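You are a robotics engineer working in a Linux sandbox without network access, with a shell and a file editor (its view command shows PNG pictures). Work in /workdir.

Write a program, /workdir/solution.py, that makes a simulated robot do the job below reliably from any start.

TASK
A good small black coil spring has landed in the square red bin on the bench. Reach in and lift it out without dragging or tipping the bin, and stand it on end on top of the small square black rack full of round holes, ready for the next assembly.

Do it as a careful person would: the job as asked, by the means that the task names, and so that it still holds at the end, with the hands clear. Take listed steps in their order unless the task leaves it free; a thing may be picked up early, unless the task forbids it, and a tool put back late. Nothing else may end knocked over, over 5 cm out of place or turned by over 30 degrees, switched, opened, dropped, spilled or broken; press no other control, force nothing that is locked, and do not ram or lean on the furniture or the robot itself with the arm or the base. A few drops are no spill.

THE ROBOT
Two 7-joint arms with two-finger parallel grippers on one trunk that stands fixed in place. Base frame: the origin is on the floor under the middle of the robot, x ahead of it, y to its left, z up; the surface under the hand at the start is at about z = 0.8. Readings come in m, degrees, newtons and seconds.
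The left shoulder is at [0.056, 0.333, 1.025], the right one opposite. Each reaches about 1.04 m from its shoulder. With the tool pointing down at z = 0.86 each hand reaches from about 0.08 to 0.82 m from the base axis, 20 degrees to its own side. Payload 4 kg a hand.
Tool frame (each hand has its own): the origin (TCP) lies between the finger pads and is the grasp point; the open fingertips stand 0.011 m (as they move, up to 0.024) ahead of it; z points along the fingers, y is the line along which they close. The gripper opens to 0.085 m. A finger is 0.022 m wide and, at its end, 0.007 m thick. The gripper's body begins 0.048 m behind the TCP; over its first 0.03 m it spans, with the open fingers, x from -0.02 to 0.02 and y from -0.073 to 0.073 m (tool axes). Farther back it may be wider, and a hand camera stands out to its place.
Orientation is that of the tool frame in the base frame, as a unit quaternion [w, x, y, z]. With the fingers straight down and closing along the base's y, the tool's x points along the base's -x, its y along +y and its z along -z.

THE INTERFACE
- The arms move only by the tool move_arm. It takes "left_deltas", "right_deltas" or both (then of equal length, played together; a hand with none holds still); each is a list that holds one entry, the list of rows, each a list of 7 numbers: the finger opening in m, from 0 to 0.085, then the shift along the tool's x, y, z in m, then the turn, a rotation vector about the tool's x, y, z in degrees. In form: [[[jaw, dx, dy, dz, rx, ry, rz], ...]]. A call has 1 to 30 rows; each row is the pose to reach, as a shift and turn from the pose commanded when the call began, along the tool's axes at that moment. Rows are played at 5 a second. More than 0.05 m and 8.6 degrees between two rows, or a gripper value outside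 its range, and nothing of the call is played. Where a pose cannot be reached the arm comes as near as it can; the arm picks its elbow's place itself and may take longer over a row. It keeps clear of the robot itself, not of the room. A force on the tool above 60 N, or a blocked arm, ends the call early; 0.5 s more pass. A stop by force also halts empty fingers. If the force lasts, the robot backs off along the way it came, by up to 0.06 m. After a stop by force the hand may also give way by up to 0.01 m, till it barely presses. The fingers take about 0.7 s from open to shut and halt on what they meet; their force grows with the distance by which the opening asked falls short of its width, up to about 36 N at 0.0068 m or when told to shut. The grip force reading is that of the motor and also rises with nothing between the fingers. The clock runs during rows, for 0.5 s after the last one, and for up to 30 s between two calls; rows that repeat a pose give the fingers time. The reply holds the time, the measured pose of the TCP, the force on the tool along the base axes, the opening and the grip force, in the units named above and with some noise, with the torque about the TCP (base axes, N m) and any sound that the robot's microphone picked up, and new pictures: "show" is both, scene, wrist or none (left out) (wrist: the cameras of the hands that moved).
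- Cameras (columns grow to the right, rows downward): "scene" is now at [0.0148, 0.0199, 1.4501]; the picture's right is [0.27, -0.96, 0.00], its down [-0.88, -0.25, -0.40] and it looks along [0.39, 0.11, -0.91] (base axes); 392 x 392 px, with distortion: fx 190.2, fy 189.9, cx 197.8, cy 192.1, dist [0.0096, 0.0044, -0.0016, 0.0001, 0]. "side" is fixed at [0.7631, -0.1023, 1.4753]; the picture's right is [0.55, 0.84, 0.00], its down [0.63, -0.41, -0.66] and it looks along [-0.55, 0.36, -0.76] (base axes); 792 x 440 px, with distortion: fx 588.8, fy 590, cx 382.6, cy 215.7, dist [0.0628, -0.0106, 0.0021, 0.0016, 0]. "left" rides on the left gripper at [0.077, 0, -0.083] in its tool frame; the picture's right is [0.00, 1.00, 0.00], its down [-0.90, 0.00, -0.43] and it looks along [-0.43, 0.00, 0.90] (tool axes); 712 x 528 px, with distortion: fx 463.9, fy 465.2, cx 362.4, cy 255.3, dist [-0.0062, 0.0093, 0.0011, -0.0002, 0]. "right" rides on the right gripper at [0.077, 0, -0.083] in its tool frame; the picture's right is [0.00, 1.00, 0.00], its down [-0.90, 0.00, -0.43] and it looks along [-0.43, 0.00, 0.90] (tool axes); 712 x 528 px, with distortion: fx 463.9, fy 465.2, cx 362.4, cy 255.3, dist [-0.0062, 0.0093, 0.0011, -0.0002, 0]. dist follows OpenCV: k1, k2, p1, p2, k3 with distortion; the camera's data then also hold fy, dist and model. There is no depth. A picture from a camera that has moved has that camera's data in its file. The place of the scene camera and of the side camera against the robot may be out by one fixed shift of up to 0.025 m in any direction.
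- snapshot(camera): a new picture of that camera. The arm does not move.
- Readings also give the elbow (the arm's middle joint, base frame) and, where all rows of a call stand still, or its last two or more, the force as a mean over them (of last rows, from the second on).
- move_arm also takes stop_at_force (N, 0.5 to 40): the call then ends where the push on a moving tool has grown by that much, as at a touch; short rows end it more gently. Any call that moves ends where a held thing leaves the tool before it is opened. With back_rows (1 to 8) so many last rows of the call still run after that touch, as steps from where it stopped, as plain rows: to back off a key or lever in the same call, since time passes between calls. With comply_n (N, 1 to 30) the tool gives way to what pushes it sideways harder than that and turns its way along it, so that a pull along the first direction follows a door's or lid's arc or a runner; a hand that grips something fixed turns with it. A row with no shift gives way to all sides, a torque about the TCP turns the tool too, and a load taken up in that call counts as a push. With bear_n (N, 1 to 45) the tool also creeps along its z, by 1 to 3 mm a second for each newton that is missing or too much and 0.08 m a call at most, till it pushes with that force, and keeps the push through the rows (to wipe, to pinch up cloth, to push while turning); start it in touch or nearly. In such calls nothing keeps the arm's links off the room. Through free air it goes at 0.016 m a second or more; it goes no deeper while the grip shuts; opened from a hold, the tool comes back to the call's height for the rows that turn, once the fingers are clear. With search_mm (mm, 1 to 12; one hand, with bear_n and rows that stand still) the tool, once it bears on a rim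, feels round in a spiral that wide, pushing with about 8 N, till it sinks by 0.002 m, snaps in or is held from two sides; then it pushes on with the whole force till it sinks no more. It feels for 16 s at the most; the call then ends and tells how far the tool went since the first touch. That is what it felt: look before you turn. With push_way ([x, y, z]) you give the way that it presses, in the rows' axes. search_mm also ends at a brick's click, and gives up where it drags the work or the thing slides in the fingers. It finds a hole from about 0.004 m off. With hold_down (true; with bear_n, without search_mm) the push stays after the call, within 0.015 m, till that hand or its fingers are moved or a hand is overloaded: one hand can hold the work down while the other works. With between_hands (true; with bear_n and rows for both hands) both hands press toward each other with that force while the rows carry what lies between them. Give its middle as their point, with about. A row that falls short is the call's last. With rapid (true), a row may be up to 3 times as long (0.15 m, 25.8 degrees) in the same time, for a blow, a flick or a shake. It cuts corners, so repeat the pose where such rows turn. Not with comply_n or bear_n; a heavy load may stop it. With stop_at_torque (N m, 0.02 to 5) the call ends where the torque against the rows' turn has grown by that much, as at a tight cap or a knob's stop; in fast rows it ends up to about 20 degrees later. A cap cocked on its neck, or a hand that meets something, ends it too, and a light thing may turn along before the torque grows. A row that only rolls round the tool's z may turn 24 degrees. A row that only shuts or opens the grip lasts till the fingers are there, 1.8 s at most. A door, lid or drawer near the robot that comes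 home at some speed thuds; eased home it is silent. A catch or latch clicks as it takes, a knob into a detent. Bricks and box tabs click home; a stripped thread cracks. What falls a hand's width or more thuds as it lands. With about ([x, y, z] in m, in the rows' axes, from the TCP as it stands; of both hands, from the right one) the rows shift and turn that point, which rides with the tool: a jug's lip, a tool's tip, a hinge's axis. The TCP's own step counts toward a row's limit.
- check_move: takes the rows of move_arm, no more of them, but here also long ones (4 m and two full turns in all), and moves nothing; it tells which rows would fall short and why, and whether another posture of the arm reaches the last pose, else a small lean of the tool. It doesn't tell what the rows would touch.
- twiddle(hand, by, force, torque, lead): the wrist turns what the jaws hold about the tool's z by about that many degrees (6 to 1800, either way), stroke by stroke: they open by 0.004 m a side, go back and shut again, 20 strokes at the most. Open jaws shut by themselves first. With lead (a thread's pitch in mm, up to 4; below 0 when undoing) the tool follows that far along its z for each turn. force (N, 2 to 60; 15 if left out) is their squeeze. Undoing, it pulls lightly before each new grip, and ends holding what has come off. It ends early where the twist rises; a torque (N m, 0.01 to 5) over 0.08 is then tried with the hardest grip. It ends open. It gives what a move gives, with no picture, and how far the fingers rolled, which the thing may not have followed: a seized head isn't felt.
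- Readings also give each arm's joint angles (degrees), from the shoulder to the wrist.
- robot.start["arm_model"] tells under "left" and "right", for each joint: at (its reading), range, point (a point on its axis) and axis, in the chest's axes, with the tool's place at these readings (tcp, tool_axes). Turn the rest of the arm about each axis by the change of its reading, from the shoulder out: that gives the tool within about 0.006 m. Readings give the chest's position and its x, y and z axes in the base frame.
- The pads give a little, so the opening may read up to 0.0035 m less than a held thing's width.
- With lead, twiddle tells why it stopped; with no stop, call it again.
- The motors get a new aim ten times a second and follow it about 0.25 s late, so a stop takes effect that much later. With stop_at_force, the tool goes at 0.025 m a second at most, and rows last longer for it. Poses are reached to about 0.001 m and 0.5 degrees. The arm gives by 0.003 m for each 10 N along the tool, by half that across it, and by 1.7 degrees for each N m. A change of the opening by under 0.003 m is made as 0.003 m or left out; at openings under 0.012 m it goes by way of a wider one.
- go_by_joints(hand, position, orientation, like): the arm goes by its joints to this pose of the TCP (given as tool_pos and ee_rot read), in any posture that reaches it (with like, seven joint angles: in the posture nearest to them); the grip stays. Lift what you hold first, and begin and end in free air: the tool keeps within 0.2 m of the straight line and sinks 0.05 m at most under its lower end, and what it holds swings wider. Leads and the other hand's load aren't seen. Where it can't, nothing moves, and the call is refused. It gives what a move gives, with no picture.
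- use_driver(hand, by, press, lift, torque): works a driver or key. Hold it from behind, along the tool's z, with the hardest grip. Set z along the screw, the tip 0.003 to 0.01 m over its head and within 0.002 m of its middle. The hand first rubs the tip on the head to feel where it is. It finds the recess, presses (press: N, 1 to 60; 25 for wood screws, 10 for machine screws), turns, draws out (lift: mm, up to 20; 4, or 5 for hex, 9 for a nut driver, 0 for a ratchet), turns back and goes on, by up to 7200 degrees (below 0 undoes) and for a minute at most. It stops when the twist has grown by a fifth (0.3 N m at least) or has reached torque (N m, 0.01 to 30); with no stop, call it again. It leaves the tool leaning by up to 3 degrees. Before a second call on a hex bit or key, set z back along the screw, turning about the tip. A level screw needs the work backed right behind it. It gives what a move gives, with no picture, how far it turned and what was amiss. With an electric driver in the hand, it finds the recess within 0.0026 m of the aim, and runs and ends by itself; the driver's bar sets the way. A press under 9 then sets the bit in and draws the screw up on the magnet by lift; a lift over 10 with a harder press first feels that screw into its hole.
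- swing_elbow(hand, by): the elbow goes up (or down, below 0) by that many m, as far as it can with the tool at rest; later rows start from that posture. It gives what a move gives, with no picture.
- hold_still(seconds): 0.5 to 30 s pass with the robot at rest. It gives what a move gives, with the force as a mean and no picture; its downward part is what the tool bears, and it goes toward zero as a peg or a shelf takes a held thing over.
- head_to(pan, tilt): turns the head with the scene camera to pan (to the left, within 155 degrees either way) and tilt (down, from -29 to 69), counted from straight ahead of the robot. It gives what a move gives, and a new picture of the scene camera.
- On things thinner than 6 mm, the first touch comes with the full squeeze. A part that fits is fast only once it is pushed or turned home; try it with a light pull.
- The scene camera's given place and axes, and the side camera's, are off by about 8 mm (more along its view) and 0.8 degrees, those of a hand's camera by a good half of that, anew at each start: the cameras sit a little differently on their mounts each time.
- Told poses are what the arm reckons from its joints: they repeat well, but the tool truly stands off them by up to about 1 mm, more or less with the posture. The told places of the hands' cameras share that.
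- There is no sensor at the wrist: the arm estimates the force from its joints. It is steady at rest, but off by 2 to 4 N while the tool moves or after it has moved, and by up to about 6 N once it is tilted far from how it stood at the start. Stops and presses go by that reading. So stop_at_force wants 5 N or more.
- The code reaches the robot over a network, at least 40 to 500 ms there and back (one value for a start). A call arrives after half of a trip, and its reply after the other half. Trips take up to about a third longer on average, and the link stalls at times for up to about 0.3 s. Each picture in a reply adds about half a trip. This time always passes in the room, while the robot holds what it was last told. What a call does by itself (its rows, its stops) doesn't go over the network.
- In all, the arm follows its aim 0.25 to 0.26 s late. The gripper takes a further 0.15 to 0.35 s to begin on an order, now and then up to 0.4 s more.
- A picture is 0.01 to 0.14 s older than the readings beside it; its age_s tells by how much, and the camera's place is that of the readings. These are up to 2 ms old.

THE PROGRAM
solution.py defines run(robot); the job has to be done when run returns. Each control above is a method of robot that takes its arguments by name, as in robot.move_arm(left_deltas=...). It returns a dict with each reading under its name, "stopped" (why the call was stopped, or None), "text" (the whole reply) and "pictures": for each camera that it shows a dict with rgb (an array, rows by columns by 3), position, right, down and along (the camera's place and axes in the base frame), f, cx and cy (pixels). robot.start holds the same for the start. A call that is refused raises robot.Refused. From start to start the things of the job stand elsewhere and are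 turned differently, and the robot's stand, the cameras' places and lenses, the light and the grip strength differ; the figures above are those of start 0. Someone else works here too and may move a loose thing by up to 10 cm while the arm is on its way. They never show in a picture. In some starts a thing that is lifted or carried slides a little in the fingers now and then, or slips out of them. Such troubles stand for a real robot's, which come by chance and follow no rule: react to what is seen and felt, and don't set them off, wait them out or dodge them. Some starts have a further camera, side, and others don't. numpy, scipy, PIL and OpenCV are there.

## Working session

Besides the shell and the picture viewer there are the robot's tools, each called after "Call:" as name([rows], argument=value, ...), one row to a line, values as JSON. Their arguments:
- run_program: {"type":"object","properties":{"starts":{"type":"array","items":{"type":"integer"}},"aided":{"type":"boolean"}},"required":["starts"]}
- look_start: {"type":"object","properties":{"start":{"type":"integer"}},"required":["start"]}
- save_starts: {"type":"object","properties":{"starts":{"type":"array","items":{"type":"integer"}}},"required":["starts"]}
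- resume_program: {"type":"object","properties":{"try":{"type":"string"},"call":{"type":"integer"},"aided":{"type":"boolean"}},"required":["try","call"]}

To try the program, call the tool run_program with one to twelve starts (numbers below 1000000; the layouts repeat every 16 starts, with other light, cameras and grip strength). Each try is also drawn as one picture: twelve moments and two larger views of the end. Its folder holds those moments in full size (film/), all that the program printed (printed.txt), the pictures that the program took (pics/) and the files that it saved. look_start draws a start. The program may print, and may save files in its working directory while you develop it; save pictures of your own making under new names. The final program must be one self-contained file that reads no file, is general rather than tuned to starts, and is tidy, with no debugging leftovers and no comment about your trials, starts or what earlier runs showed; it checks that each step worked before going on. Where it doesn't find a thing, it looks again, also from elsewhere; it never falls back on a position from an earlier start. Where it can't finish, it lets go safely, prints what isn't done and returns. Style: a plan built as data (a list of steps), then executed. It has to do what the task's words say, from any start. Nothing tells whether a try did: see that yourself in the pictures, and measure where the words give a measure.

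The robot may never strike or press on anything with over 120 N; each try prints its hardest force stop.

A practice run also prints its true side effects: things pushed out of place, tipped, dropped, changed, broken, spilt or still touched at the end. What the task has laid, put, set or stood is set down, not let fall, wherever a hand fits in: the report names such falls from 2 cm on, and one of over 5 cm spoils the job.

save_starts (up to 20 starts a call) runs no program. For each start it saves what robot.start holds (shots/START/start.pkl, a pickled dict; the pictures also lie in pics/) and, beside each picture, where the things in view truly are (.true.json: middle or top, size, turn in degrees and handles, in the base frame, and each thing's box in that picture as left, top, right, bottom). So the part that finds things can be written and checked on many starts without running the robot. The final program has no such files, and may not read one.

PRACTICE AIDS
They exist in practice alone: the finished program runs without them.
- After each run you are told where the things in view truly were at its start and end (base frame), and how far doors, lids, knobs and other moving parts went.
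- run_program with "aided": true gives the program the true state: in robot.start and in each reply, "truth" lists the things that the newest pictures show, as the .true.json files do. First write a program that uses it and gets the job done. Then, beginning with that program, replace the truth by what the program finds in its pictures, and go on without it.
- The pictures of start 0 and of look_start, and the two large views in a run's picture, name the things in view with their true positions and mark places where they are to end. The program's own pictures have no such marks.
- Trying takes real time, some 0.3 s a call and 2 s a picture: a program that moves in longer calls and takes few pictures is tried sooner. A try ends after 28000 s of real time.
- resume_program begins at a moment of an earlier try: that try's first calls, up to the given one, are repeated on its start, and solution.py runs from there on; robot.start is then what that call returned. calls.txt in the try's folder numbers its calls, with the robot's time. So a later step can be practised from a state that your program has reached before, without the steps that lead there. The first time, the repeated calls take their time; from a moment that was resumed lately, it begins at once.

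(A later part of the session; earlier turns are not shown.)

```bash
cd /workdir; wc -l src/*.py; cat dev/build.sh; cat src/a_head.py src/b_view.py
```

```text
  195 src/a_head.py
  144 src/b_view.py
   98 src/c_rack.py
   60 src/d_stereo.py
  134 src/e_spring.py
   72 src/f_arm.py
  256 src/g_job.py
  338 src/h_steps.py
 1297 total
#!/bin/bash
cd /workdir
if [ "$1" = dev ]; then cat src/*.py $2 dev/recorder.py > solution.py; else cat src/*.py > solution.py; fi
python -c "import ast;ast.parse(open('/workdir/solution.py').read())"; wc -l solution.py
"""Lift the coil spring out of the red bin and stand it on end on the black rack.

The job is the list PLAN at the end of this file. Each step checks its own
result; a step that fails names the step from which the work goes on.
Lengths are in metres, angles in degrees, places in the base frame.
"""
import itertools
from collections import Counter, namedtuple
from contextlib import suppress
from dataclasses import dataclass, replace
from functools import cached_property, lru_cache, partial

import cv2
import numpy as np
from scipy import ndimage, optimize
from scipy.spatial import ConvexHull, cKDTree
from scipy.spatial.transform import Rotation

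# The things.
BENCH_Z = 0.8
BIN_OUTER, BIN_INNER, BIN_HEIGHT, BIN_FLOOR = 0.0525, 0.048, 0.05, 0.003
RACK_HALF, RACK_HEIGHT = 0.0305, 0.014
HOLE_RADIUS = 0.005
HOLES = np.array([(0.0128 * (col - 1.7 + row % 2 / 2), 0.0111 * (row - 2.1))
                  for row in range(5) for col in range(4)])
SPRING_RADIUS, SPRING_LENGTH, WIRE = 0.0072, 0.01, 0.0016

# The robot, in its tool frame.
CAMERA_AT = np.array([0.077, 0.0, -0.083])
CAMERA_SQUINT = 25.5
TIP_Z, FINGER_HALF = 0.024, 0.011
TIP_SIDES = {0: FINGER_HALF, 90: 0.006}     # how far the flat of the shut fingertips reaches along x and across it
WRIST_BACK, ARM_LENGTH = 0.3095, 0.72
WIDE_OPEN = 0.085

# How the work is done.
HIGH = 1.13         # a height of the hand that is above everything on the bench
HOVER = 0.06        # how far back the hand stops before it goes in
TIP_GAP = 0.0025    # left under the fingertips in a grip
RELEASE = 0.03      # the opening that lets the spring go
SURE, LIKELY = 0.68, 0.48     # how well pictures must match the spring to be believed, and to be followed up

UP = np.array([0.0, 0.0, 1.0])
TOOL_DOWN = np.diag([-1.0, 1.0, -1.0])


class Setback(Exception):
    """A step did not work; `resume` names the step to go on from, if not the usual one."""

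    def __init__(self, why, resume=None):
        super().__init__(why)
        self.resume = resume


# ---------------------------------------------------------------- geometry

def norm(v):
    return float(np.linalg.norm(v))


def turn(axis, degrees):
    return Rotation.from_euler(axis, degrees, degrees=True).as_matrix()


def heading(v):
    return float(np.degrees(np.arctan2(v[1], v[0])))


def at_height(point, z):
    return np.array([point[0], point[1], z])


def grid(centre, half, step, yaw=0.0):
    """A level square of points; columns run along its x, rows along its y."""
    count = round(half / step)
    u, v = np.meshgrid(*[np.arange(-count, count + 1) * step] * 2)
    return np.stack([u, v, 0 * u], -1) @ turn("z", yaw).T + centre


@dataclass(frozen=True)
class Pose:
    """A tool pose. With no turn, the fingers point down and the camera is on the robot's side.

    A pitch above 0 leans the wrist toward the camera.
    """
    position: np.ndarray
    yaw: float = 0.0
    pitch: float = 0.0
    roll: float = 0.0

    @cached_property
    def angles(self):
        return np.array([self.yaw, self.pitch, self.roll], float)

    @cached_property
    def axes(self):
        return Rotation.from_euler("ZYX", self.angles * (1, -1, -1), degrees=True).as_matrix() @ TOOL_DOWN

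    def to_base(self, points):
        return points @ self.axes.T + self.position

    def to_tool(self, points):
        return (points - self.position) @ self.axes

    def shifted(self, by):
        return replace(self, position=self.position + by)

    def backed(self, distance):
        return self.shifted(-distance * self.axes[:, 2])

    def toward(self, other, share):
        return Pose(self.position + share * (other.position - self.position),
                    *(self.angles + share * (other.angles - self.angles)))


def stepped(route, step, degrees=6.0):
    """Poses along `route`, after its first, no farther apart than `step` and `degrees`."""
    poses = []
    for start, end in zip(route, route[1:]):
        count = int(max(norm(end.position - start.position) / step, norm(end.angles - start.angles) / degrees)) + 1
        poses += [start.toward(end, (index + 1) / count) for index in range(count)]
    return poses


def viewpoint(target, yaw, slant, height):
    """The pose in which the hand camera, `height` above `target`, looks at it `slant` off the vertical."""
    eye = target + height * (UP - np.tan(np.radians(slant)) * turn("z", yaw)[:, 0])
    pose = Pose(eye, yaw, slant - CAMERA_SQUINT)
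    return pose.shifted(-pose.axes @ CAMERA_AT)


@lru_cache(maxsize=32)
def finger_outline(opening):
    """Corner points of the convex pieces of both fingers and their links."""
    tip = TIP_Z - 0.013 * (opening / WIDE_OPEN) ** 2.4
    face = opening / 2
    knuckle = 0.064 + 0.009 * opening / WIDE_OPEN
    pieces = [
        (FINGER_HALF, [(face, 0), (face + 0.0075, 0), (face + 0.0075, 0.0375), (face, 0.0375)]),
        (0.008, [(face + 0.0075, 0.006), (face + 0.0131, 0.011), (face + 0.0131, 0.0375), (face + 0.0075, 0.0375)]),
        (0.0135, [(face, 0.0375), (face + 0.0131, 0.0375), (face + 0.0285, 0.0455), (face + 0.032, 0.052),
                  (face, 0.052)]),
        (0.0195, [(face + 0.001, 0.0455), (face + 0.013, 0.0455), (0.02, 0.095), (0.007, 0.095)]),
        (0.0135, [(face + 0.019, 0.052), (face + 0.032, 0.05), (knuckle, tip + 0.068), (knuckle, tip + 0.08),
                  (knuckle - 0.015, tip + 0.08)]),
    ]
    return [np.array([(x, side * y, tip - back) for x in (-half, half) for y, back in outline])
            for half, outline in pieces for side in (-1, 1)]


@lru_cache(maxsize=1)
def body_outline():
    """Corner points of the convex pieces of the hand's body, its camera and the wrist."""
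    boxes = [((-0.053, 0), (-0.02, 0.02), (-0.122, -0.086)),
             ((0, 0.096), (-0.016, 0.016), (-0.13, -0.084)),
             ((0, 0.075), (-0.047, 0.047), (-0.167, -0.14)),
             ((-0.02, 0.02), (-0.04, 0.04), (-0.09, -0.048))]
    wrist = [turn("z", angle)[:, 0] * 0.043 + UP * z for angle in range(0, 360, 30) for z in (-0.085, -0.36)]
    return [np.array(list(itertools.product(*box))) for box in boxes] + [np.array(wrist)]


@lru_cache(maxsize=8)
def hand_faces(opening):
    """The planes that bound the hand's pieces, and where each piece's planes begin."""
    faces = [np.unique(ConvexHull(piece).equations.round(6), axis=0)
             for piece in finger_outline(opening) + body_outline()]
    return np.vstack(faces), np.cumsum([0] + [len(planes) for planes in faces[:-1]])


def clearance(pose, opening, points):
    """How far the hand at least stays from `points`, counted up to 0.05 m."""
    local = pose.to_tool(points)
    local = local[(np.abs(local[:, :2]).max(1) < 0.15) & (local[:, 2] < TIP_Z + 0.05)]
    if not len(local):
        return 0.05
    planes, starts = hand_faces(opening)
    return min(np.maximum.reduceat(planes[:, :3] @ local.T + planes[:, 3:], starts).min(), 0.05)


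def lowest(pose, pieces):
    return pose.to_base(np.vstack(pieces))[:, 2].min()


def cheapest(options, surcharge, allowed=lambda option: True):
    """Of (cost, option) pairs, the allowed one that costs least once its surcharge, 0 or more, is added."""
    best = (np.inf, None)
    for cost, option in sorted(options, key=lambda pair: pair[0]):
        if cost >= best[0]:
            break
        total = cost + surcharge(option)
        if total < best[0] and allowed(option):
            best = (total, option)
    return best


# ---------------------------------------------------------------- pictures

class View:
    """A picture with its camera, and for a hand camera the hand's pose and opening.

    `mount` corrects the told camera by a shift and a turn in its own axes.
    """

    def __init__(self, picture, mount=None, pose=None, opening=None):
        self.picture, self.pose, self.opening = picture, pose, opening
        self.rgb = np.ascontiguousarray(picture["rgb"], np.uint8)
        self.grey = self.rgb.mean(2, dtype=np.float32)
        self.lens = np.array([[picture["f"], 0, picture["cx"]],
                              [0, picture.get("fy", picture["f"]), picture["cy"]], [0, 0, 1]])
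        self.dist = np.array(picture.get("dist", np.zeros(5)), float)
        self.eye, self.axes = self.mounted(np.zeros(6) if mount is None else mount)
        self.free = np.ones(self.grey.shape, np.float32)
        if pose is not None:
            self.mask_fingers()

    def mounted(self, mount):
        told = np.stack([self.picture[name] for name in ("right", "down", "along")], 1)
        return self.picture["position"] + told @ mount[:3], told @ Rotation.from_rotvec(mount[3:]).as_matrix()

    def mask_fingers(self):
        for piece in finger_outline(self.opening):
            corners = self.project(self.pose.to_base(piece))
            cv2.fillConvexPoly(self.free, cv2.convexHull(corners.astype(np.int32)), 0)
        self.free = cv2.erode(self.free, np.ones((9, 9)))

    def project(self, points):
        local = (np.asarray(points) - self.eye) @ self.axes
        depth = np.maximum(local[..., 2], 1e-3)
        x, y = np.clip(local[..., 0] / depth, -4, 4), np.clip(local[..., 1] / depth, -4, 4)
        k1, k2, p1, p2, k3 = self.dist
        r2 = np.minimum(x * x + y * y, 3.5)
        scale = 1 + r2 * (k1 + r2 * (k2 + r2 * k3))
        bent = np.stack([x * scale + 2 * p1 * x * y + p2 * (r2 + 2 * x * x),
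                         y * scale + 2 * p2 * x * y + p1 * (r2 + 2 * y * y)], -1)
        return (bent * self.lens.diagonal()[:2] + self.lens[:2, 2]).astype(np.float32)

    def rays(self, pixels):
        """Sight lines through pixels, in the camera's axes."""
        flat = cv2.undistortPoints(np.asarray(pixels, float).reshape(-1, 1, 2), self.lens, self.dist)[:, 0]
        return np.c_[flat, np.ones(len(flat))]

    def sample(self, image, points):
        """The image at a grid of points, and which of these the camera sees."""
        pixels = self.project(points)
        return (cv2.remap(image, pixels, None, cv2.INTER_LINEAR, borderMode=cv2.BORDER_REPLICATE),
                cv2.remap(self.free, pixels, None, cv2.INTER_NEAREST) > 0)

    def shows(self, point):
        """Whether the ground just around `point` is in the picture and mostly clear of the fingers."""
        return self.sample(self.grey, grid(point, 0.01, 0.001))[1].mean() > 0.65


def blur(image, sigma):
    return cv2.GaussianBlur(np.asarray(image, np.float32), (0, 0), sigma)


def correlation(a, b):
    if a.size < 30:
        return 0.0
    a, b = a - a.mean(), b - b.mean()
    return float((a * b).sum() / (np.sqrt((a * a).sum() * (b * b).sum()) + 1e-9))


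def peaks(score, spacing, least, count):
    """Row and column of the highest local maxima."""
    found = np.argwhere((score == ndimage.maximum_filter(score, spacing)) & (score > least))
    return sorted(map(tuple, found), key=lambda cell: -score[cell])[:count]


def climb(score, start, steps):
    """A local maximum of `score` near `start`, and its value."""
    count = len(start)
    best = optimize.minimize(lambda u: -score(start + u * steps), np.zeros(count), method="Nelder-Mead",
                             options={"initial_simplex": np.vstack([np.zeros(count), np.eye(count)]),
                                      "xatol": 0.04, "fatol": 1e-3, "maxfev": 70 * count})
    return start + best.x * steps, -best.fun


def find_fingertips(views):
    """Each open fingertip's place in the first view, with the pixel where it stays while the ground passes behind."""
    view, slack = views[0], 40
    brightest = np.max([one.grey for one in views], axis=0)
    edges = blur(brightest, 1) - blur(brightest, 4)
    outline = [view.pose.to_base(piece * (0.87, 1, 1) - (0, 0, 0.0019)) for piece in finger_outline(view.opening)]
    found = []
    for pad, rib in zip(outline[:2], outline[2:4]):
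        drawn = np.ones_like(edges)
        for piece in (pad, rib):
            cv2.fillConvexPoly(drawn, cv2.convexHull(np.int32(view.project(piece) * 16)), 0, shift=4)
        tip = pad[(pad - pad.mean(0)) @ view.pose.axes[:, 2] > 0]
        left, top = np.int32(view.project(tip).min(0) - 14)
        right, bottom = np.int32(view.project(tip).max(0) + (14, 45))
        score = cv2.matchTemplate(edges[top - slack:bottom + slack, left - slack:right + slack],
                                  (blur(drawn, 1) - blur(drawn, 4))[top:bottom, left:right], cv2.TM_CCOEFF_NORMED)
        _, match, _, shift = cv2.minMaxLoc(score)
        if match > 0.45:
            found.append((tip.mean(0), view.project(tip.mean(0)) + shift - slack))
    return found


def calibrate(views):
    """How the hand camera sits on its mount.

    Under the right correction, sight lines to shared features meet and the fingertips lie where they are seen.
    """
    tips = [(tip, views[0].rays(pixel)[0]) for tip, pixel in find_fingertips(views)]
    sift, matcher = cv2.SIFT_create(1500, contrastThreshold=0.02), cv2.BFMatcher()
    features = [sift.detectAndCompute(view.grey.astype(np.uint8),
                                      cv2.erode(view.free, np.ones((45, 45))).astype(np.uint8)) for view in views]
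    pairs = []
    for i, j in itertools.combinations(range(len(views)), 2):
        (points_i, marks_i), (points_j, marks_j) = features[i], features[j]
        if min(len(points_i), len(points_j)) < 2:
            continue
        good = [a for a, b in matcher.knnMatch(marks_i, marks_j, k=2) if a.distance < 0.7 * b.distance]
        if len(good) >= 8 and norm(views[i].eye - views[j].eye) > 0.02:
            pairs.append((i, j, views[i].rays([points_i[m.queryIdx].pt for m in good]),
                          views[j].rays([points_j[m.trainIdx].pt for m in good])))
    spread = np.array([0.003] * 3 + [0.005] * 3)

    def misfit(scaled):
        cameras = [view.mounted(scaled * spread) for view in views]
        parts = [scaled]
        for tip, ray in tips:
            local = (tip - cameras[0][0]) @ cameras[0][1]
            parts.append(3 * views[0].lens[0, 0] * (local / local[2] - ray)[:2])
        for i, j, rays_i, rays_j in pairs:
            normal = np.cross(cameras[j][0] - cameras[i][0], rays_i @ cameras[i][1].T)
            normal /= np.linalg.norm(normal, axis=1, keepdims=True)
            pixels = views[j].lens[0, 0] * (normal * (rays_j @ cameras[j][1].T)).sum(1)
            parts.append(pixels / np.sqrt(1 + (pixels / tolerance) ** 2))
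        return np.concatenate(parts)

    scaled = np.zeros(6)
    for tolerance in (4.0, 0.8):
        scaled = optimize.least_squares(misfit, scaled).x
    return scaled * spread
```

```bash
cd /workdir; cat src/f_arm.py src/g_job.py
```

```text
# ---------------------------------------------------------------- the arms

class Arm:
    """One arm with its gripper and hand camera."""

    def __init__(self, robot, side):
        self.robot, self.side, self.readings = robot, side, robot.start
        self.sign = 1 if side == "left" else -1
        self.shoulder = robot.start["chest position"] + np.array([0.06, self.sign * 0.333, 0])
        self.jaw = WIDE_OPEN
        self.mount = None

    def read(self, name):
        return self.readings[f"{self.side}_{name}"]

    @property
    def pose(self):
        axes = Rotation.from_quat(np.roll(self.read("ee_rot"), -1)).as_matrix()
        yaw, pitch, roll = Rotation.from_matrix(axes @ TOOL_DOWN).as_euler("ZYX", degrees=True) * (1, -1, -1)
        return Pose(np.array(self.read("tool_pos")), self.sign * ((self.sign * yaw + 100) % 360 - 100), pitch, roll)

    def stretch(self, pose):
        return norm(pose.backed(WRIST_BACK).position - self.shoulder)

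    def reaches(self, pose):
        """Whether the arm is long enough for `pose`; the wrist turns less far inward when it is stretched."""
        stretch = self.stretch(pose)
        return stretch < ARM_LENGTH and np.interp(stretch, (0.55, 0.68), (-75, -35)) <= self.sign * pose.yaw <= 240

    def deltas(self, poses):
        start = self.pose
        rows = [np.r_[self.jaw, start.to_tool(pose.position),
                      Rotation.from_matrix(start.axes.T @ pose.axes).as_rotvec(degrees=True)] for pose in poses]
        return {f"{self.side}_deltas": [np.array(rows).tolist()]}

    def can_follow(self, *route):
        """Whether the robot itself expects to reach every pose of `route`."""
        reply = self.robot.check_move(**self.deltas(stepped([self.pose, *route], 0.1, 30)))
        return not reply.get(f"{self.side} hand would fall short")

    def move(self, *route, step=0.03, guard=None):
        """Go along `route` and settle; False if something stopped the arm. `guard` is the force that does."""
        poses = stepped([self.pose, *route], step)
        poses += poses[-1:] * 2
        limit = {"stop_at_force": guard} if guard else {}
        for first in range(0, len(poses), 29):
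            self.readings = self.robot.move_arm(**self.deltas(poses[first:first + 29]), show="none", **limit)
            if self.readings["stopped"]:
                return False
        return True

    def grip(self, jaw):
        """Drive the fingers to `jaw`; gives the opening that they come to."""
        if jaw != self.jaw:
            self.jaw = jaw
            self.readings = self.robot.move_arm(**self.deltas([self.pose] * 6), show="none")
        return self.read("width")

    def park(self):
        self.move(Pose(np.array([0.36, self.sign * 0.36, HIGH])))

    def unwind(self):
        """Take a posture that leaves the wrist free to turn, if the present one does not."""
        if self.read("joint angles")[6] < 0:
            self.readings = self.robot.go_by_joints(hand=self.side, position=[0.38, self.sign * 0.12, HIGH],
                                                    orientation=[0, 0, 1, 0], like=[-10, 35, -85, 85, 35, 90, 100])

    def look(self):
        picture = self.robot.snapshot(camera=self.side)["pictures"][self.side]
        return View(picture, self.mount, self.pose, self.read("width"))


# ---------------------------------------------------------------- what is known, and getting about

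def overviews(robot):
    """Pictures of the whole bench: from each camera that overlooks it, then with the head turned."""
    for camera in ("scene", "side") if "side" in robot.start["pictures"] else ("scene",):
        yield View(robot.snapshot(camera=camera)["pictures"][camera])
    for pan in (0, 35, -35):
        yield View(robot.head_to(pan=pan, tilt=60)["pictures"]["scene"])


def rack_leads(robot):
    """Places at which to look for the rack: what resembles it from afar, then the bench piece by piece."""
    for view in overviews(robot):
        yield from rack_guesses(view, BENCH_Z, (0.55, 0), 0.36)
    for x, y in itertools.product((0.55, 0.4, 0.7), (0, 0.17, -0.17)):
        yield np.array([x, y, BENCH_Z])


class Job:
    """The robot, and what it has found out so far."""

    def __init__(self, robot):
        self.robot = robot
        self.arms = [Arm(robot, "left"), Arm(robot, "right")]
        self.arm = None
        self.bench = BENCH_Z
        self.bin = self.rack = None
        self.clutter = np.zeros((0, 3))
        self.spring = None      # where it was last seen or felt
        self.held = None        # the spring in the tool frame, while it is gripped
        self.goal = None        # the pose in which it is gripped or set down next
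        self.opening = None     # the opening with which the fingers go in to grip it
        self.pitch = 0.0        # the lean that the hand needs at the rack
        self.unmoved = False    # whether a second search found the spring where it had been
        self.decoys = []        # places where something looked like it, but the fingers found nothing
        self.drag = np.zeros(3)     # how far the bin has gone along when the spring was nudged

    @property
    def other_arm(self):
        return next(arm for arm in self.arms if arm is not self.arm)

    @property
    def bin_floor(self):
        return at_height(self.bin.top, self.bench + BIN_FLOOR)

    @property
    def obstacles(self):
        return np.vstack([self.clutter, bin_walls(self.bin)])

    def edges_beside(self, spring):
        """Points on the bin and, unless `spring` is on top of it, on the rack."""
        rack = grid(self.rack.top, RACK_HALF, 0.0044, self.rack.yaw).reshape(-1, 3)
        return np.vstack([bin_walls(self.bin), rack[:0] if self.on_rack(spring.centre) else rack])

    def on_rack(self, point):
        return self.rack.covers(point, RACK_HALF)

    def ground(self, point):
        """The point on the rack, the bin's floor or the bench under `point`."""
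        rise = RACK_HEIGHT if self.on_rack(point) else BIN_FLOOR if self.bin.covers(point, BIN_OUTER) else 0
        return at_height(point, self.bench + rise)

    def behind_bin(self, eye, point):
        """Whether a wall of the bin stands between `eye` and a spring at `point`."""
        at_rim = point + (eye - point) * (self.bin.top[2] - point[2]) / (eye[2] - point[2])
        outward = np.abs(self.bin.local(np.linspace(point, at_rim, 12)[3:])[:, :2]).max(1)
        return bool(((outward > BIN_INNER - 0.005) & (outward < BIN_OUTER + 0.005)).any())

    def cue(self, view, point):
        """`view` with the picture in which a spring at `point` would stand out."""
        return view, oddness(view, self.rack) if self.on_rack(point) else darkness(view, point)

    def work_with(self, arm):
        """Raise `arm` and get the other one out of its way."""
        if arm is not self.arm:
            self.arm = arm
            self.other_arm.park()
            arm.move(replace(arm.pose, position=at_height(arm.pose.position, HIGH)))
            arm.unwind()

    def travel(self, goal):
        """Go to `goal` by the shortest way that keeps clear of everything known."""
        arm, start = self.arm, self.arm.pose
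        opening, walls = round(arm.read("width"), 3), bin_walls(self.bin)
        aside = turn("z", heading(goal.position - start.position))[:, 1]
        routes = [(0.0, [goal])]
        for rise in (0, 0.02, 0.07, 0.15):
            routes.append((0.002 + rise * 0.04, [start.shifted(UP * rise), goal.shifted(UP * rise), goal]))
            for share, swerve in itertools.product((0.65, 0.3), (0, 0.05, -0.05, 0.1, -0.1)):
                via = start.toward(goal, share).position + UP * rise + aside * swerve
                routes.append((0.001 + rise * 0.05 + abs(swerve) * 0.03, [replace(goal, position=via), goal]))

        def squeeze(poses, points, enough):
            rooms = [clearance(pose, opening, points) for pose in poses]
            wanted = min(rooms[0], rooms[-1], enough)
            return max(wanted - min(rooms), 0) if min(rooms) > min(wanted - 0.002, 0.006) else np.inf

        def tightness(route):
            poses = [start] + stepped([start, *route], 0.012, 10)
            if arm.reaches(start) and not all(map(arm.reaches, poses)):
                return np.inf
            return 2 * squeeze(poses, walls, 0.01) + squeeze(poses, self.clutter, 0.022)

        _, route = cheapest(routes, tightness)
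        if route is None:
            raise Setback("there is no clear way for the hand")
        arrived = arm.move(*route, step=0.015, guard=12) if self.held else arm.move(*route)
        self.check_hold()
        if not arrived or norm(arm.pose.position - goal.position) > 0.01:
            arm.move(arm.pose.toward(start, 0.1).shifted(UP * 0.01), step=0.01)
            raise Setback("the hand did not get through")

    def look_at(self, target, yaw, slant, height):
        """A picture of `target` from about the given viewpoint, as near to it as the hand can go."""
        for _ in range(30):
            pose = viewpoint(target, self.arm.sign * yaw, slant, height)
            if not self.arm.reaches(pose):
                slant += 1.5
            elif clearance(pose, round(self.arm.jaw, 3), self.obstacles) < 0.025:
                height += 0.01
            else:
                self.travel(pose)
                return self.arm.look()
        raise Setback("the hand camera cannot get to where it has to look")

    def back_out(self):
        """Draw the fingers back along their length, to above the rim of the bin."""
        pose = self.arm.pose
        below = self.bench + BIN_HEIGHT + 0.015 - lowest(pose, finger_outline(0.0))
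        if below > 0:
            self.arm.move(pose.backed(below / -pose.axes[2, 2]), step=0.01)

    def check_hold(self):
        if self.held and self.arm.read("width") < 0.6 * SPRING_LENGTH:
            self.spring, self.held = Spring(self.arm.pose.to_base(self.held.centre), UP), None
            raise Setback("the spring has slipped out of the fingers", find_spring)


# ---------------------------------------------------------------- choosing how to take it and put it down

def in_reach(arm, pose):
    return arm.reaches(pose) and arm.reaches(pose.backed(HOVER))


def crowding(pose, opening, obstacles, enough, least):
    """By how much the hand's room on its way in to `pose` falls short of `enough`; endless below `least`."""
    room = enough
    for distance in np.linspace(0, HOVER, 5):
        room = min(room, clearance(pose.backed(distance), opening, obstacles))
        if room < least:
            return np.inf
    return enough - room


def grasps(job):
    """Costs, poses and openings with which the pads would close on the standing spring."""
    spring = job.spring
    for angle, pitch, roll in itertools.product(range(-75, 241, 15), (0, 8, -8, 15, -15, 21, -22, -30), (0, 6, -6)):
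        pose = Pose(spring.centre, job.bin.yaw + job.arm.sign * angle, pitch, roll)
        awkward = abs(angle) * 1e-5 + abs(pitch - job.pitch) * 1.2e-4 + abs(roll) * 2e-4
        along = turn("z", pose.yaw)[:, 0]
        for opening in (RELEASE, RELEASE - 0.008):
            under = lowest(pose, finger_outline(opening)[:2]) - spring.foot
            for shift in (0, 0.003, -0.003, 0.006, -0.006):
                moved = pose.shifted(along * shift - pose.axes[:, 2] * (under - TIP_GAP) / pose.axes[2, 2])
                x, _, z = (spring.centre - moved.position) @ pose.axes
                bite = min(TIP_Z - z, FINGER_HALF - abs(x) - 0.002, 0.003)
                if bite > 0.0005:
                    yield awkward + abs(x) * 0.15 - opening * 0.35 - bite, (moved, opening)


def plan_grasp(job):
    """The pose and the opening with which to take the spring, or None."""
    arm, edges = job.arm, job.edges_beside(job.spring)

    def surcharge(grasp):
        pose, opening = grasp
        if not in_reach(arm, pose) or clearance(pose, SPRING_LENGTH, edges) < 0:
            return np.inf
        return (2 * crowding(pose, opening, edges, 0.0045, 0.002)
                + 0.3 * crowding(pose, opening, job.clutter, 0.02, 0.002)
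                + 0.003 * job.behind_bin(pose.to_base(CAMERA_AT), job.spring.centre))

    return cheapest(grasps(job), surcharge, lambda grasp: arm.can_follow(grasp[0].backed(HOVER), grasp[0]))[1]


def strokes(job):
    """Strokes of the shut fingertips on top of the spring that slide it if it stands, and tip it on end if it lies.

    Each is a cost, a heading, the hand's turn against that, the fingertips' lead, and their path, forward and up.
    """
    if job.spring.standing:
        for angle, lead in itertools.product(range(0, 360, 90), (0, 0.002, 0.004, 0.006)):
            yield lead / 2, job.bin.yaw + angle, 0, lead, np.array([(0, -0.0005), (0.015 - 1.2 * lead, -0.0005)])
        return
    edge = np.array([-0.0045, 0.0135])      # where the fingertips' rear edge bears, from the edge that it tips over
    arc = np.array([edge @ turn("z", angle)[:2, :2] for angle in np.linspace(0, 50, 7)]) - edge - (0, 0.0018)
    for end, skew, (crosswise, half) in itertools.product((0, 180), (0, 12, -12, 25, -25, 40, -40), TIP_SIDES.items()):
        lead = SPRING_LENGTH / 2 + edge[0] + half
        yield abs(skew) * 2e-4 + crosswise * 2e-5, heading(job.spring.axis) + end + skew, crosswise, lead, arc


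def plan_nudge(job):
    """The pose and the shifts from there of the stroke that best takes the spring into the open, or None."""
    arm, spring = job.arm, job.spring
    obstacles = np.vstack([job.edges_beside(spring), job.clutter])
    on_top = at_height(spring.centre, 2 * spring.centre[2] - spring.foot + TIP_Z)

    def hemmed_in(point):
        if job.on_rack(spring.centre):
            return norm(point - job.rack.top)
        return np.exp(-np.linalg.norm(obstacles - point, axis=1) / 0.01).sum() + 1

    def options():
        for cost, angle, crosswise, lead, path in strokes(job):
            way, aside, _ = turn("z", angle).T
            cost += 0.02 * hemmed_in(spring.centre + way * 0.01) / hemmed_in(spring.centre)
            for shift, flip in itertools.product(np.arange(-0.009, 0.0091, 0.001), (0, 180)):
                overlap = TIP_SIDES[90 - crosswise] - abs(shift)
                yaw = arm.sign * ((arm.sign * (angle + crosswise + flip) + 100) % 360 - 100)
                pose = Pose(on_top + way * lead + aside * shift, yaw)
                if overlap > -0.0025:
                    yield cost + abs(shift) / 2 + max(0.004 - overlap, 0) + abs(yaw) * 1e-5, (pose, path @ (way, UP))

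    def surcharge(nudge):
        pose, path = nudge
        if not in_reach(arm, pose):
            return np.inf
        return sum(crowding(end, 0.0, obstacles, 0.003, 0.0015) for end in (pose, pose.shifted(path[-1])))

    return cheapest(options(), surcharge, lambda nudge: arm.can_follow(nudge[0].backed(HOVER), nudge[0]))[1]


def plan_standing(job, arm, held, spot, allowed=lambda pose: True):
    """The cost and the pose with which `arm` best stands the held spring near `spot`."""
    obstacles = job.obstacles
    shifts = [np.zeros(3)] + [turn("z", angle)[:, 0] * 0.008 for angle in range(0, 360, 45)]

    def options():
        for yaw, pitch in itertools.product(range(-70, 241, 10), range(-33, 22, 3)):
            pose = Pose(np.zeros(3), arm.sign * yaw, pitch)
            spring = Spring(pose.to_base(held.centre), pose.axes @ held.axis)
            low = min(spring.foot, lowest(pose, finger_outline(2 * SPRING_RADIUS)[:2]))
            if spring.lean < 25:
                cost = spring.lean * 6e-4 + 0.03 * (spring.lean > 11) + abs(yaw) * 2e-5
                for shift in shifts:
                    yield cost + norm(shift) * 0.6, pose.shifted(spot + shift - at_height(spring.centre, low))

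    def surcharge(pose):
        if not in_reach(arm, pose):
            return np.inf
        return crowding(pose, RELEASE, obstacles, 0.025, 0.004) + 0.25 * max(arm.stretch(pose.backed(HOVER)) - 0.7, 0)

    return cheapest(options(), surcharge, allowed)
```

```bash
cd /workdir; cat src/h_steps.py
```

```text
# ---------------------------------------------------------------- looking closer

def look_into_bin(job):
    """A picture from right above the bin, whose place it brings up to date."""
    for height in (0.22, 0.22, 0.3, 0.22):
        aim = job.bin_floor
        view = job.look_at(aim, 0, 6, height)
        found = find_bin(view, job.bench, aim, 0.14)
        if found:
            job.bin = found
            job.clutter = job.clutter[~found.covers(job.clutter, BIN_OUTER + 0.015)]
            if norm(job.bin_floor - aim) < 0.015:
                return view
    raise Setback("the bin is not where it was", sight_bin)


def track_rack(job, view):
    """Bring the rack's place up to date from `view`, else from other viewpoints; gives the picture that showed it."""
    before = job.rack
    others = (job.look_at(before.top, *outlook) for outlook in ((0, 25, 0.2), (-25, 35, 0.28), (25, 35, 0.3)))
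    for view in itertools.chain([view], others):
        for half in (0.02, 0.13):
            found = find_rack(view, job.bench, before.top, half, [before])
            if found:
                job.rack = found
                return view
        job.back_out()
    raise Setback("the rack is not where it was")


def examine(job, spring, view):
    """The spring as fitted to `view` and to two close pictures from different sides; fewer pictures count for less."""
    arm, looks = job.arm, [job.cue(view, spring.centre)]
    poses = [viewpoint(spring.centre, arm.sign * yaw, slant, height)
             for slant, height in ((25, 0.17), (10, 0.19), (40, 0.22)) for yaw in (0, 90, 180, -60, 45, 135, -25)]
    usable = (pose for pose in poses if arm.reaches(pose) and clearance(pose, WIDE_OPEN, job.obstacles) > 0.015
              and not job.behind_bin(pose.to_base(CAMERA_AT), spring.centre) and arm.can_follow(pose))
    for pose in itertools.islice(usable, 2):
        job.travel(pose)
        looks.append(job.cue(arm.look(), spring.centre))
    spring = likeliest(fit_spring(looks, spring.centre, job.ground(spring.centre)[2]))
    return replace(spring, match=spring.match - 0.1 * (3 - len(looks)))


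def sightings(job):
    """Each likely spring with its picture: in the bin, on the rack or on the bench, nearest its last place first."""
    def in_bin():
        view = look_into_bin(job)
        return view, springs_in(job.cue(view, job.bin_floor), job.bin_floor, BIN_INNER - 0.004, job.bin.yaw)

    def on_rack():
        view = track_rack(job, job.look_at(job.rack.top, 0, 20, 0.2))
        return view, springs_in(job.cue(view, job.rack.top), job.rack.top, RACK_HALF - 0.004, job.rack.yaw)

    def on_bench(place):
        try:
            view = job.look_at(place, 0, 12, 0.26)
        except Setback:
            return None, []
        return view, springs_in((view, darkness(view, place)), place, 0.11,
                                possible=lambda point: job.ground(point)[2] == job.bench)

    last, farthest = at_height(job.spring.centre, job.bench), max(job.rack.top[0], job.bin.top[0]) + 0.07
    searches = [(norm(job.bin_floor - last) - BIN_OUTER, in_bin), (norm(job.rack.top - last) - RACK_HALF, on_rack)]
    for place in grid(np.minimum(last, (farthest, np.inf, np.inf)), 0.16, 0.16).reshape(-1, 3):
        if 0.2 < place[0] <= farthest:
            searches.append((norm(place - last) + 0.01, partial(on_bench, place)))
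    for _, search in sorted(searches, key=lambda entry: entry[0]):
        view, found = search()
        yield from ((spring, view) for spring in found[:2] if spring.match > LIKELY)


def confirm_spring(job):
    """Check that the spring is still in place, if the hand camera can tell; the shaded rack is too dark for that."""
    spring = job.spring
    if job.unmoved or job.on_rack(spring.centre):
        return
    view = job.arm.look()
    if view.shows(spring.centre) and not job.behind_bin(view.eye, spring.centre):
        seen, _ = fit_spring([job.cue(view, spring.centre)], spring.centre, spring.foot)
        if seen.match < LIKELY or norm(seen.centre - spring.centre) > 0.004:
            raise Setback("the spring is no longer where it was seen")


def confirm_rack(job):
    """Check that the rack is still under the spring."""
    before, pose = job.rack, job.arm.pose
    track_rack(job, job.arm.look())
    if norm(job.rack.top - before.top) > 0.006 or norm(job.arm.pose.position - pose.position) > 0.002:
        raise Setback("the rack is no longer where it was seen")


# ---------------------------------------------------------------- handling the spring

def touch_down(job):
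    """From above the goal, lower the hand till something bears it there."""
    arm, heights = job.arm, [np.inf]
    arm.move(job.goal.shifted(UP * 0.01), step=0.005, guard=8)
    while len(heights) < 4:
        job.check_hold()
        stopped = not arm.move(job.goal.shifted(UP * -0.008), step=0.0008, guard=5)
        job.check_hold()
        heights.append(arm.pose.position[2] - job.goal.position[2])
        if not stopped or heights[-1] < -0.005:
            raise Setback("nothing bears the hand where it should")
        if heights[-1] < 0.002 or (heights[-1] < 0.012 and heights[-2] - heights[-1] < 0.001):
            return
    raise Setback("the hand meets something on the way down")


def let_go(job):
    arm = job.arm
    arm.move(arm.pose.shifted(UP * 0.0008))
    job.spring = Spring(arm.pose.to_base(job.held.centre), UP)
    job.held = None
    if arm.grip(RELEASE) < RELEASE - 0.005:
        raise Setback("the fingers did not open")
    arm.move(arm.pose.backed(HOVER), step=0.008)


def carry_to(job, spot):
    """Take the held spring to just above `spot`, ready to be stood there."""
    arm = job.arm
    job.back_out()
    job.check_hold()
    _, job.goal = plan_standing(job, arm, job.held, spot, lambda pose: arm.can_follow(pose.backed(HOVER), pose))
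    if job.goal is None:
        raise Setback("the hand has no room to set the spring down")
    job.travel(job.goal.backed(HOVER))


def nudge_spring(job):
    """Set the shut fingertips lightly on the spring, and slide it into the open or tip it on end."""
    arm, nudge = job.arm, plan_nudge(job)
    if not nudge:
        raise Setback("the fingers cannot get at the spring")
    job.goal, path = nudge
    arm.grip(0.0)
    job.travel(job.goal.backed(HOVER))
    touch_down(job)
    arm.move(*map(arm.pose.shifted, path), step=0.003)
    arm.move(arm.pose.shifted(UP * 0.006), step=0.002)
    job.back_out()


# ---------------------------------------------------------------- the steps

def sight_bin(job):
    for view in overviews(job.robot):
        found = find_bin(view, job.bench, (0.5, 0), 0.45)
        if found:
            job.bin, job.spring = found, Spring(found.top, UP)
            return
    job.arm = None
    for arm in job.arms:
        arm.park()
    raise Setback("the red bin is not in sight")


def sight_rack(job):
    for lead in rack_leads(job.robot):
        job.work_with(min(job.arms, key=lambda arm: norm(arm.shoulder - lead)))
        view = job.look_at(at_height(lead, job.bench + 0.04), 0, 33, 0.31)
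        job.rack = find_rack(view, job.bench, lead, 0.1)
        if job.rack:
            return
    raise Setback("the black rack is not in sight")


def survey(job):
    """From several sides: how the hand camera sits, just where the rack is, and what stands around it."""
    arm = job.arm
    arm.grip(WIDE_OPEN)
    outlooks = [(-27, 36, 0.31), (-14, 34, 0.31), (0, 33, 0.31), (11, 33, 0.31), (24, 35, 0.31),
                (6, 23, 0.34), (-7, 42, 0.29)]
    views = [job.look_at(at_height(job.rack.top, job.bench + 0.04), *outlook) for outlook in outlooks]
    arm.mount = calibrate(views)
    views = [View(view.picture, arm.mount, view.pose, view.opening) for view in views]
    rack = find_rack(views[2], job.bench, job.rack.top, 0.03)
    rack, match = fit_rack(views, rack, free_height=True) if rack else (None, 0)
    if match < 0.6:
        raise Setback("the pictures of the rack do not agree")
    if abs(rack.top[2] - RACK_HEIGHT - job.bench) > 0.004:
        job.bench = rack.top[2] - RACK_HEIGHT
    job.rack, _ = fit_rack(views, Square(at_height(rack.top, job.bench + RACK_HEIGHT), rack.yaw))
    clutter = map_obstacles(views, job.bench, job.rack.top)
    job.clutter = clutter[~job.rack.covers(clutter, 0.02)]


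def choose_hand(job):
    """Change to the other hand if it has clearly more room at the rack, and note the lean that it needs there."""
    upright = Spring(np.array([0, 0, TIP_Z - TIP_GAP]), np.array([0, 0, 1.0]))
    (own, pose), (other, other_pose) = (plan_standing(job, arm, upright, job.rack.top)
                                        for arm in (job.arm, job.other_arm))
    if other < own - 0.005:
        job.work_with(job.other_arm)
        survey(job)
        pose = other_pose
    job.pitch = pose.pitch if pose else 0.0


def find_spring(job):
    """Search till the spring is seen for sure; failing that, settle for what resembles it most."""
    job.back_out()
    job.arm.grip(WIDE_OPEN)
    found = []
    for spring, view in sightings(job):
        if not (spring.standing and spring.match > 0.85 and job.bin.covers(spring.centre, BIN_INNER)):
            spring = examine(job, spring, view)
        if spring.match > LIKELY and all(norm(spring.centre - decoy) > 0.005 for decoy in job.decoys):
            found.append(spring)
            if spring.match > SURE:
                break
    if not found:
        raise Setback("the spring is not in sight")
    spring = likeliest(found)
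    job.unmoved = job.spring.match > 0 and norm(spring.centre - job.spring.centre) < 0.002
    job.spring = spring


def choose_grip(job):
    """Find a grip on the standing spring; while it lies or is hemmed in, nudge it."""
    for _ in range(8):
        grasp, before = job.spring.standing and plan_grasp(job), job.bin
        if grasp:
            job.goal, job.opening = grasp
            return
        if norm(job.drag) > 0.008:
            raise Setback("nudging the spring any more would drag the bin")
        nudge_spring(job)
        find_spring(job)
        job.drag += job.bin.top - before.top
    raise Setback("the spring will not stand where the fingers have room")


def reach_for_spring(job):
    arm = job.arm
    arm.grip(job.opening)
    job.travel(job.goal.backed(HOVER))
    confirm_spring(job)
    if not arm.move(job.goal, step=0.005, guard=8):
        if arm.pose.position[2] > job.goal.position[2] + 0.003:
            raise Setback("the fingers met something on the way in")
        arm.move(arm.pose.backed(0.001))
    confirm_spring(job)


def grip_spring(job):
    arm, spring = job.arm, job.spring
    width = arm.grip(0.0)
    if not 1.5 * SPRING_RADIUS < width < 2.4 * SPRING_RADIUS:
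        arm.grip(job.opening)
        if job.unmoved and spring.match < SURE:
            job.decoys.append(spring.centre)
        raise Setback("the fingers did not close across the spring")
    job.held = Spring(arm.pose.to_tool(spring.centre) * (1, 0, 1), turn("y", arm.pose.pitch)[:, 2])


def lift_spring(job):
    job.arm.move(job.goal.backed(HOVER), step=0.008)
    job.check_hold()


def carry_spring(job):
    carry_to(job, job.rack.top)
    confirm_rack(job)


def stand_spring(job):
    touch_down(job)
    confirm_rack(job)


def check_result(job):
    """With the hand drawn clear, see that the spring stands well within the rack's top."""
    def in_place(spring):
        return spring.standing and spring.match > LIKELY and job.rack.covers(spring.centre, RACK_HALF - SPRING_RADIUS)

    looks = []
    for slant, height in ((30, 0.18), (8, 0.2)):
        looks.append(job.cue(track_rack(job, job.look_at(job.rack.top, 0, slant, height)), job.rack.top))
    if not in_place(likeliest(fit_spring(looks, job.spring.centre, job.rack.top[2]))):
        find_spring(job)
        if not in_place(job.spring):
            raise Setback("the spring does not stand on the rack", choose_grip)


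def give_up(job):
    """Put the spring back in the bin if it is still held, and lift the hand clear."""
    safely = suppress(Setback, job.robot.Refused)
    with safely:
        if job.held:
            carry_to(job, job.bin_floor)
            touch_down(job)
    with safely:
        if job.held:
            let_go(job)
    with safely:
        if job.arm:
            job.back_out()


# What is to be done, the function that does it, the step to go on from if it fails, and how often it may fail.
Step = namedtuple("Step", "name action fallback retries")
PLAN = [
    Step("find the red bin", sight_bin, sight_bin, 2),
    Step("find the black rack", sight_rack, sight_rack, 2),
    Step("survey the rack and its surroundings", survey, sight_rack, 4),
    Step("choose the hand", choose_hand, sight_rack, 3),
    Step("find the spring", find_spring, find_spring, 3),
    Step("choose a grip", choose_grip, find_spring, 5),
    Step("reach for the spring", reach_for_spring, find_spring, 8),
    Step("grip the spring", grip_spring, find_spring, 6),
    Step("lift the spring out", lift_spring, find_spring, 8),
    Step("carry the spring to the rack", carry_spring, carry_spring, 10),
    Step("stand the spring on the rack", stand_spring, carry_spring, 5),
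    Step("let go of the spring", let_go, find_spring, 2),
    Step("check the result", check_result, find_spring, 4),
]


def run(robot):
    job, index, failures = Job(robot), 0, Counter()
    actions = [step.action for step in PLAN]
    while index < len(PLAN):
        step = PLAN[index]
        try:
            step.action(job)
            index += 1
        except (Setback, robot.Refused) as setback:
            print(f"Could not {step.name}: {setback}.")
            index = actions.index(getattr(setback, "resume", None) or step.fallback)
            failures[step.name] += 1
            if failures[step.name] > step.retries:
                give_up(job)
                print("Giving up. Not done: " + "; ".join(left.name for left in PLAN[index:]) + ".")
                return
    print("The spring stands on the rack.")
```

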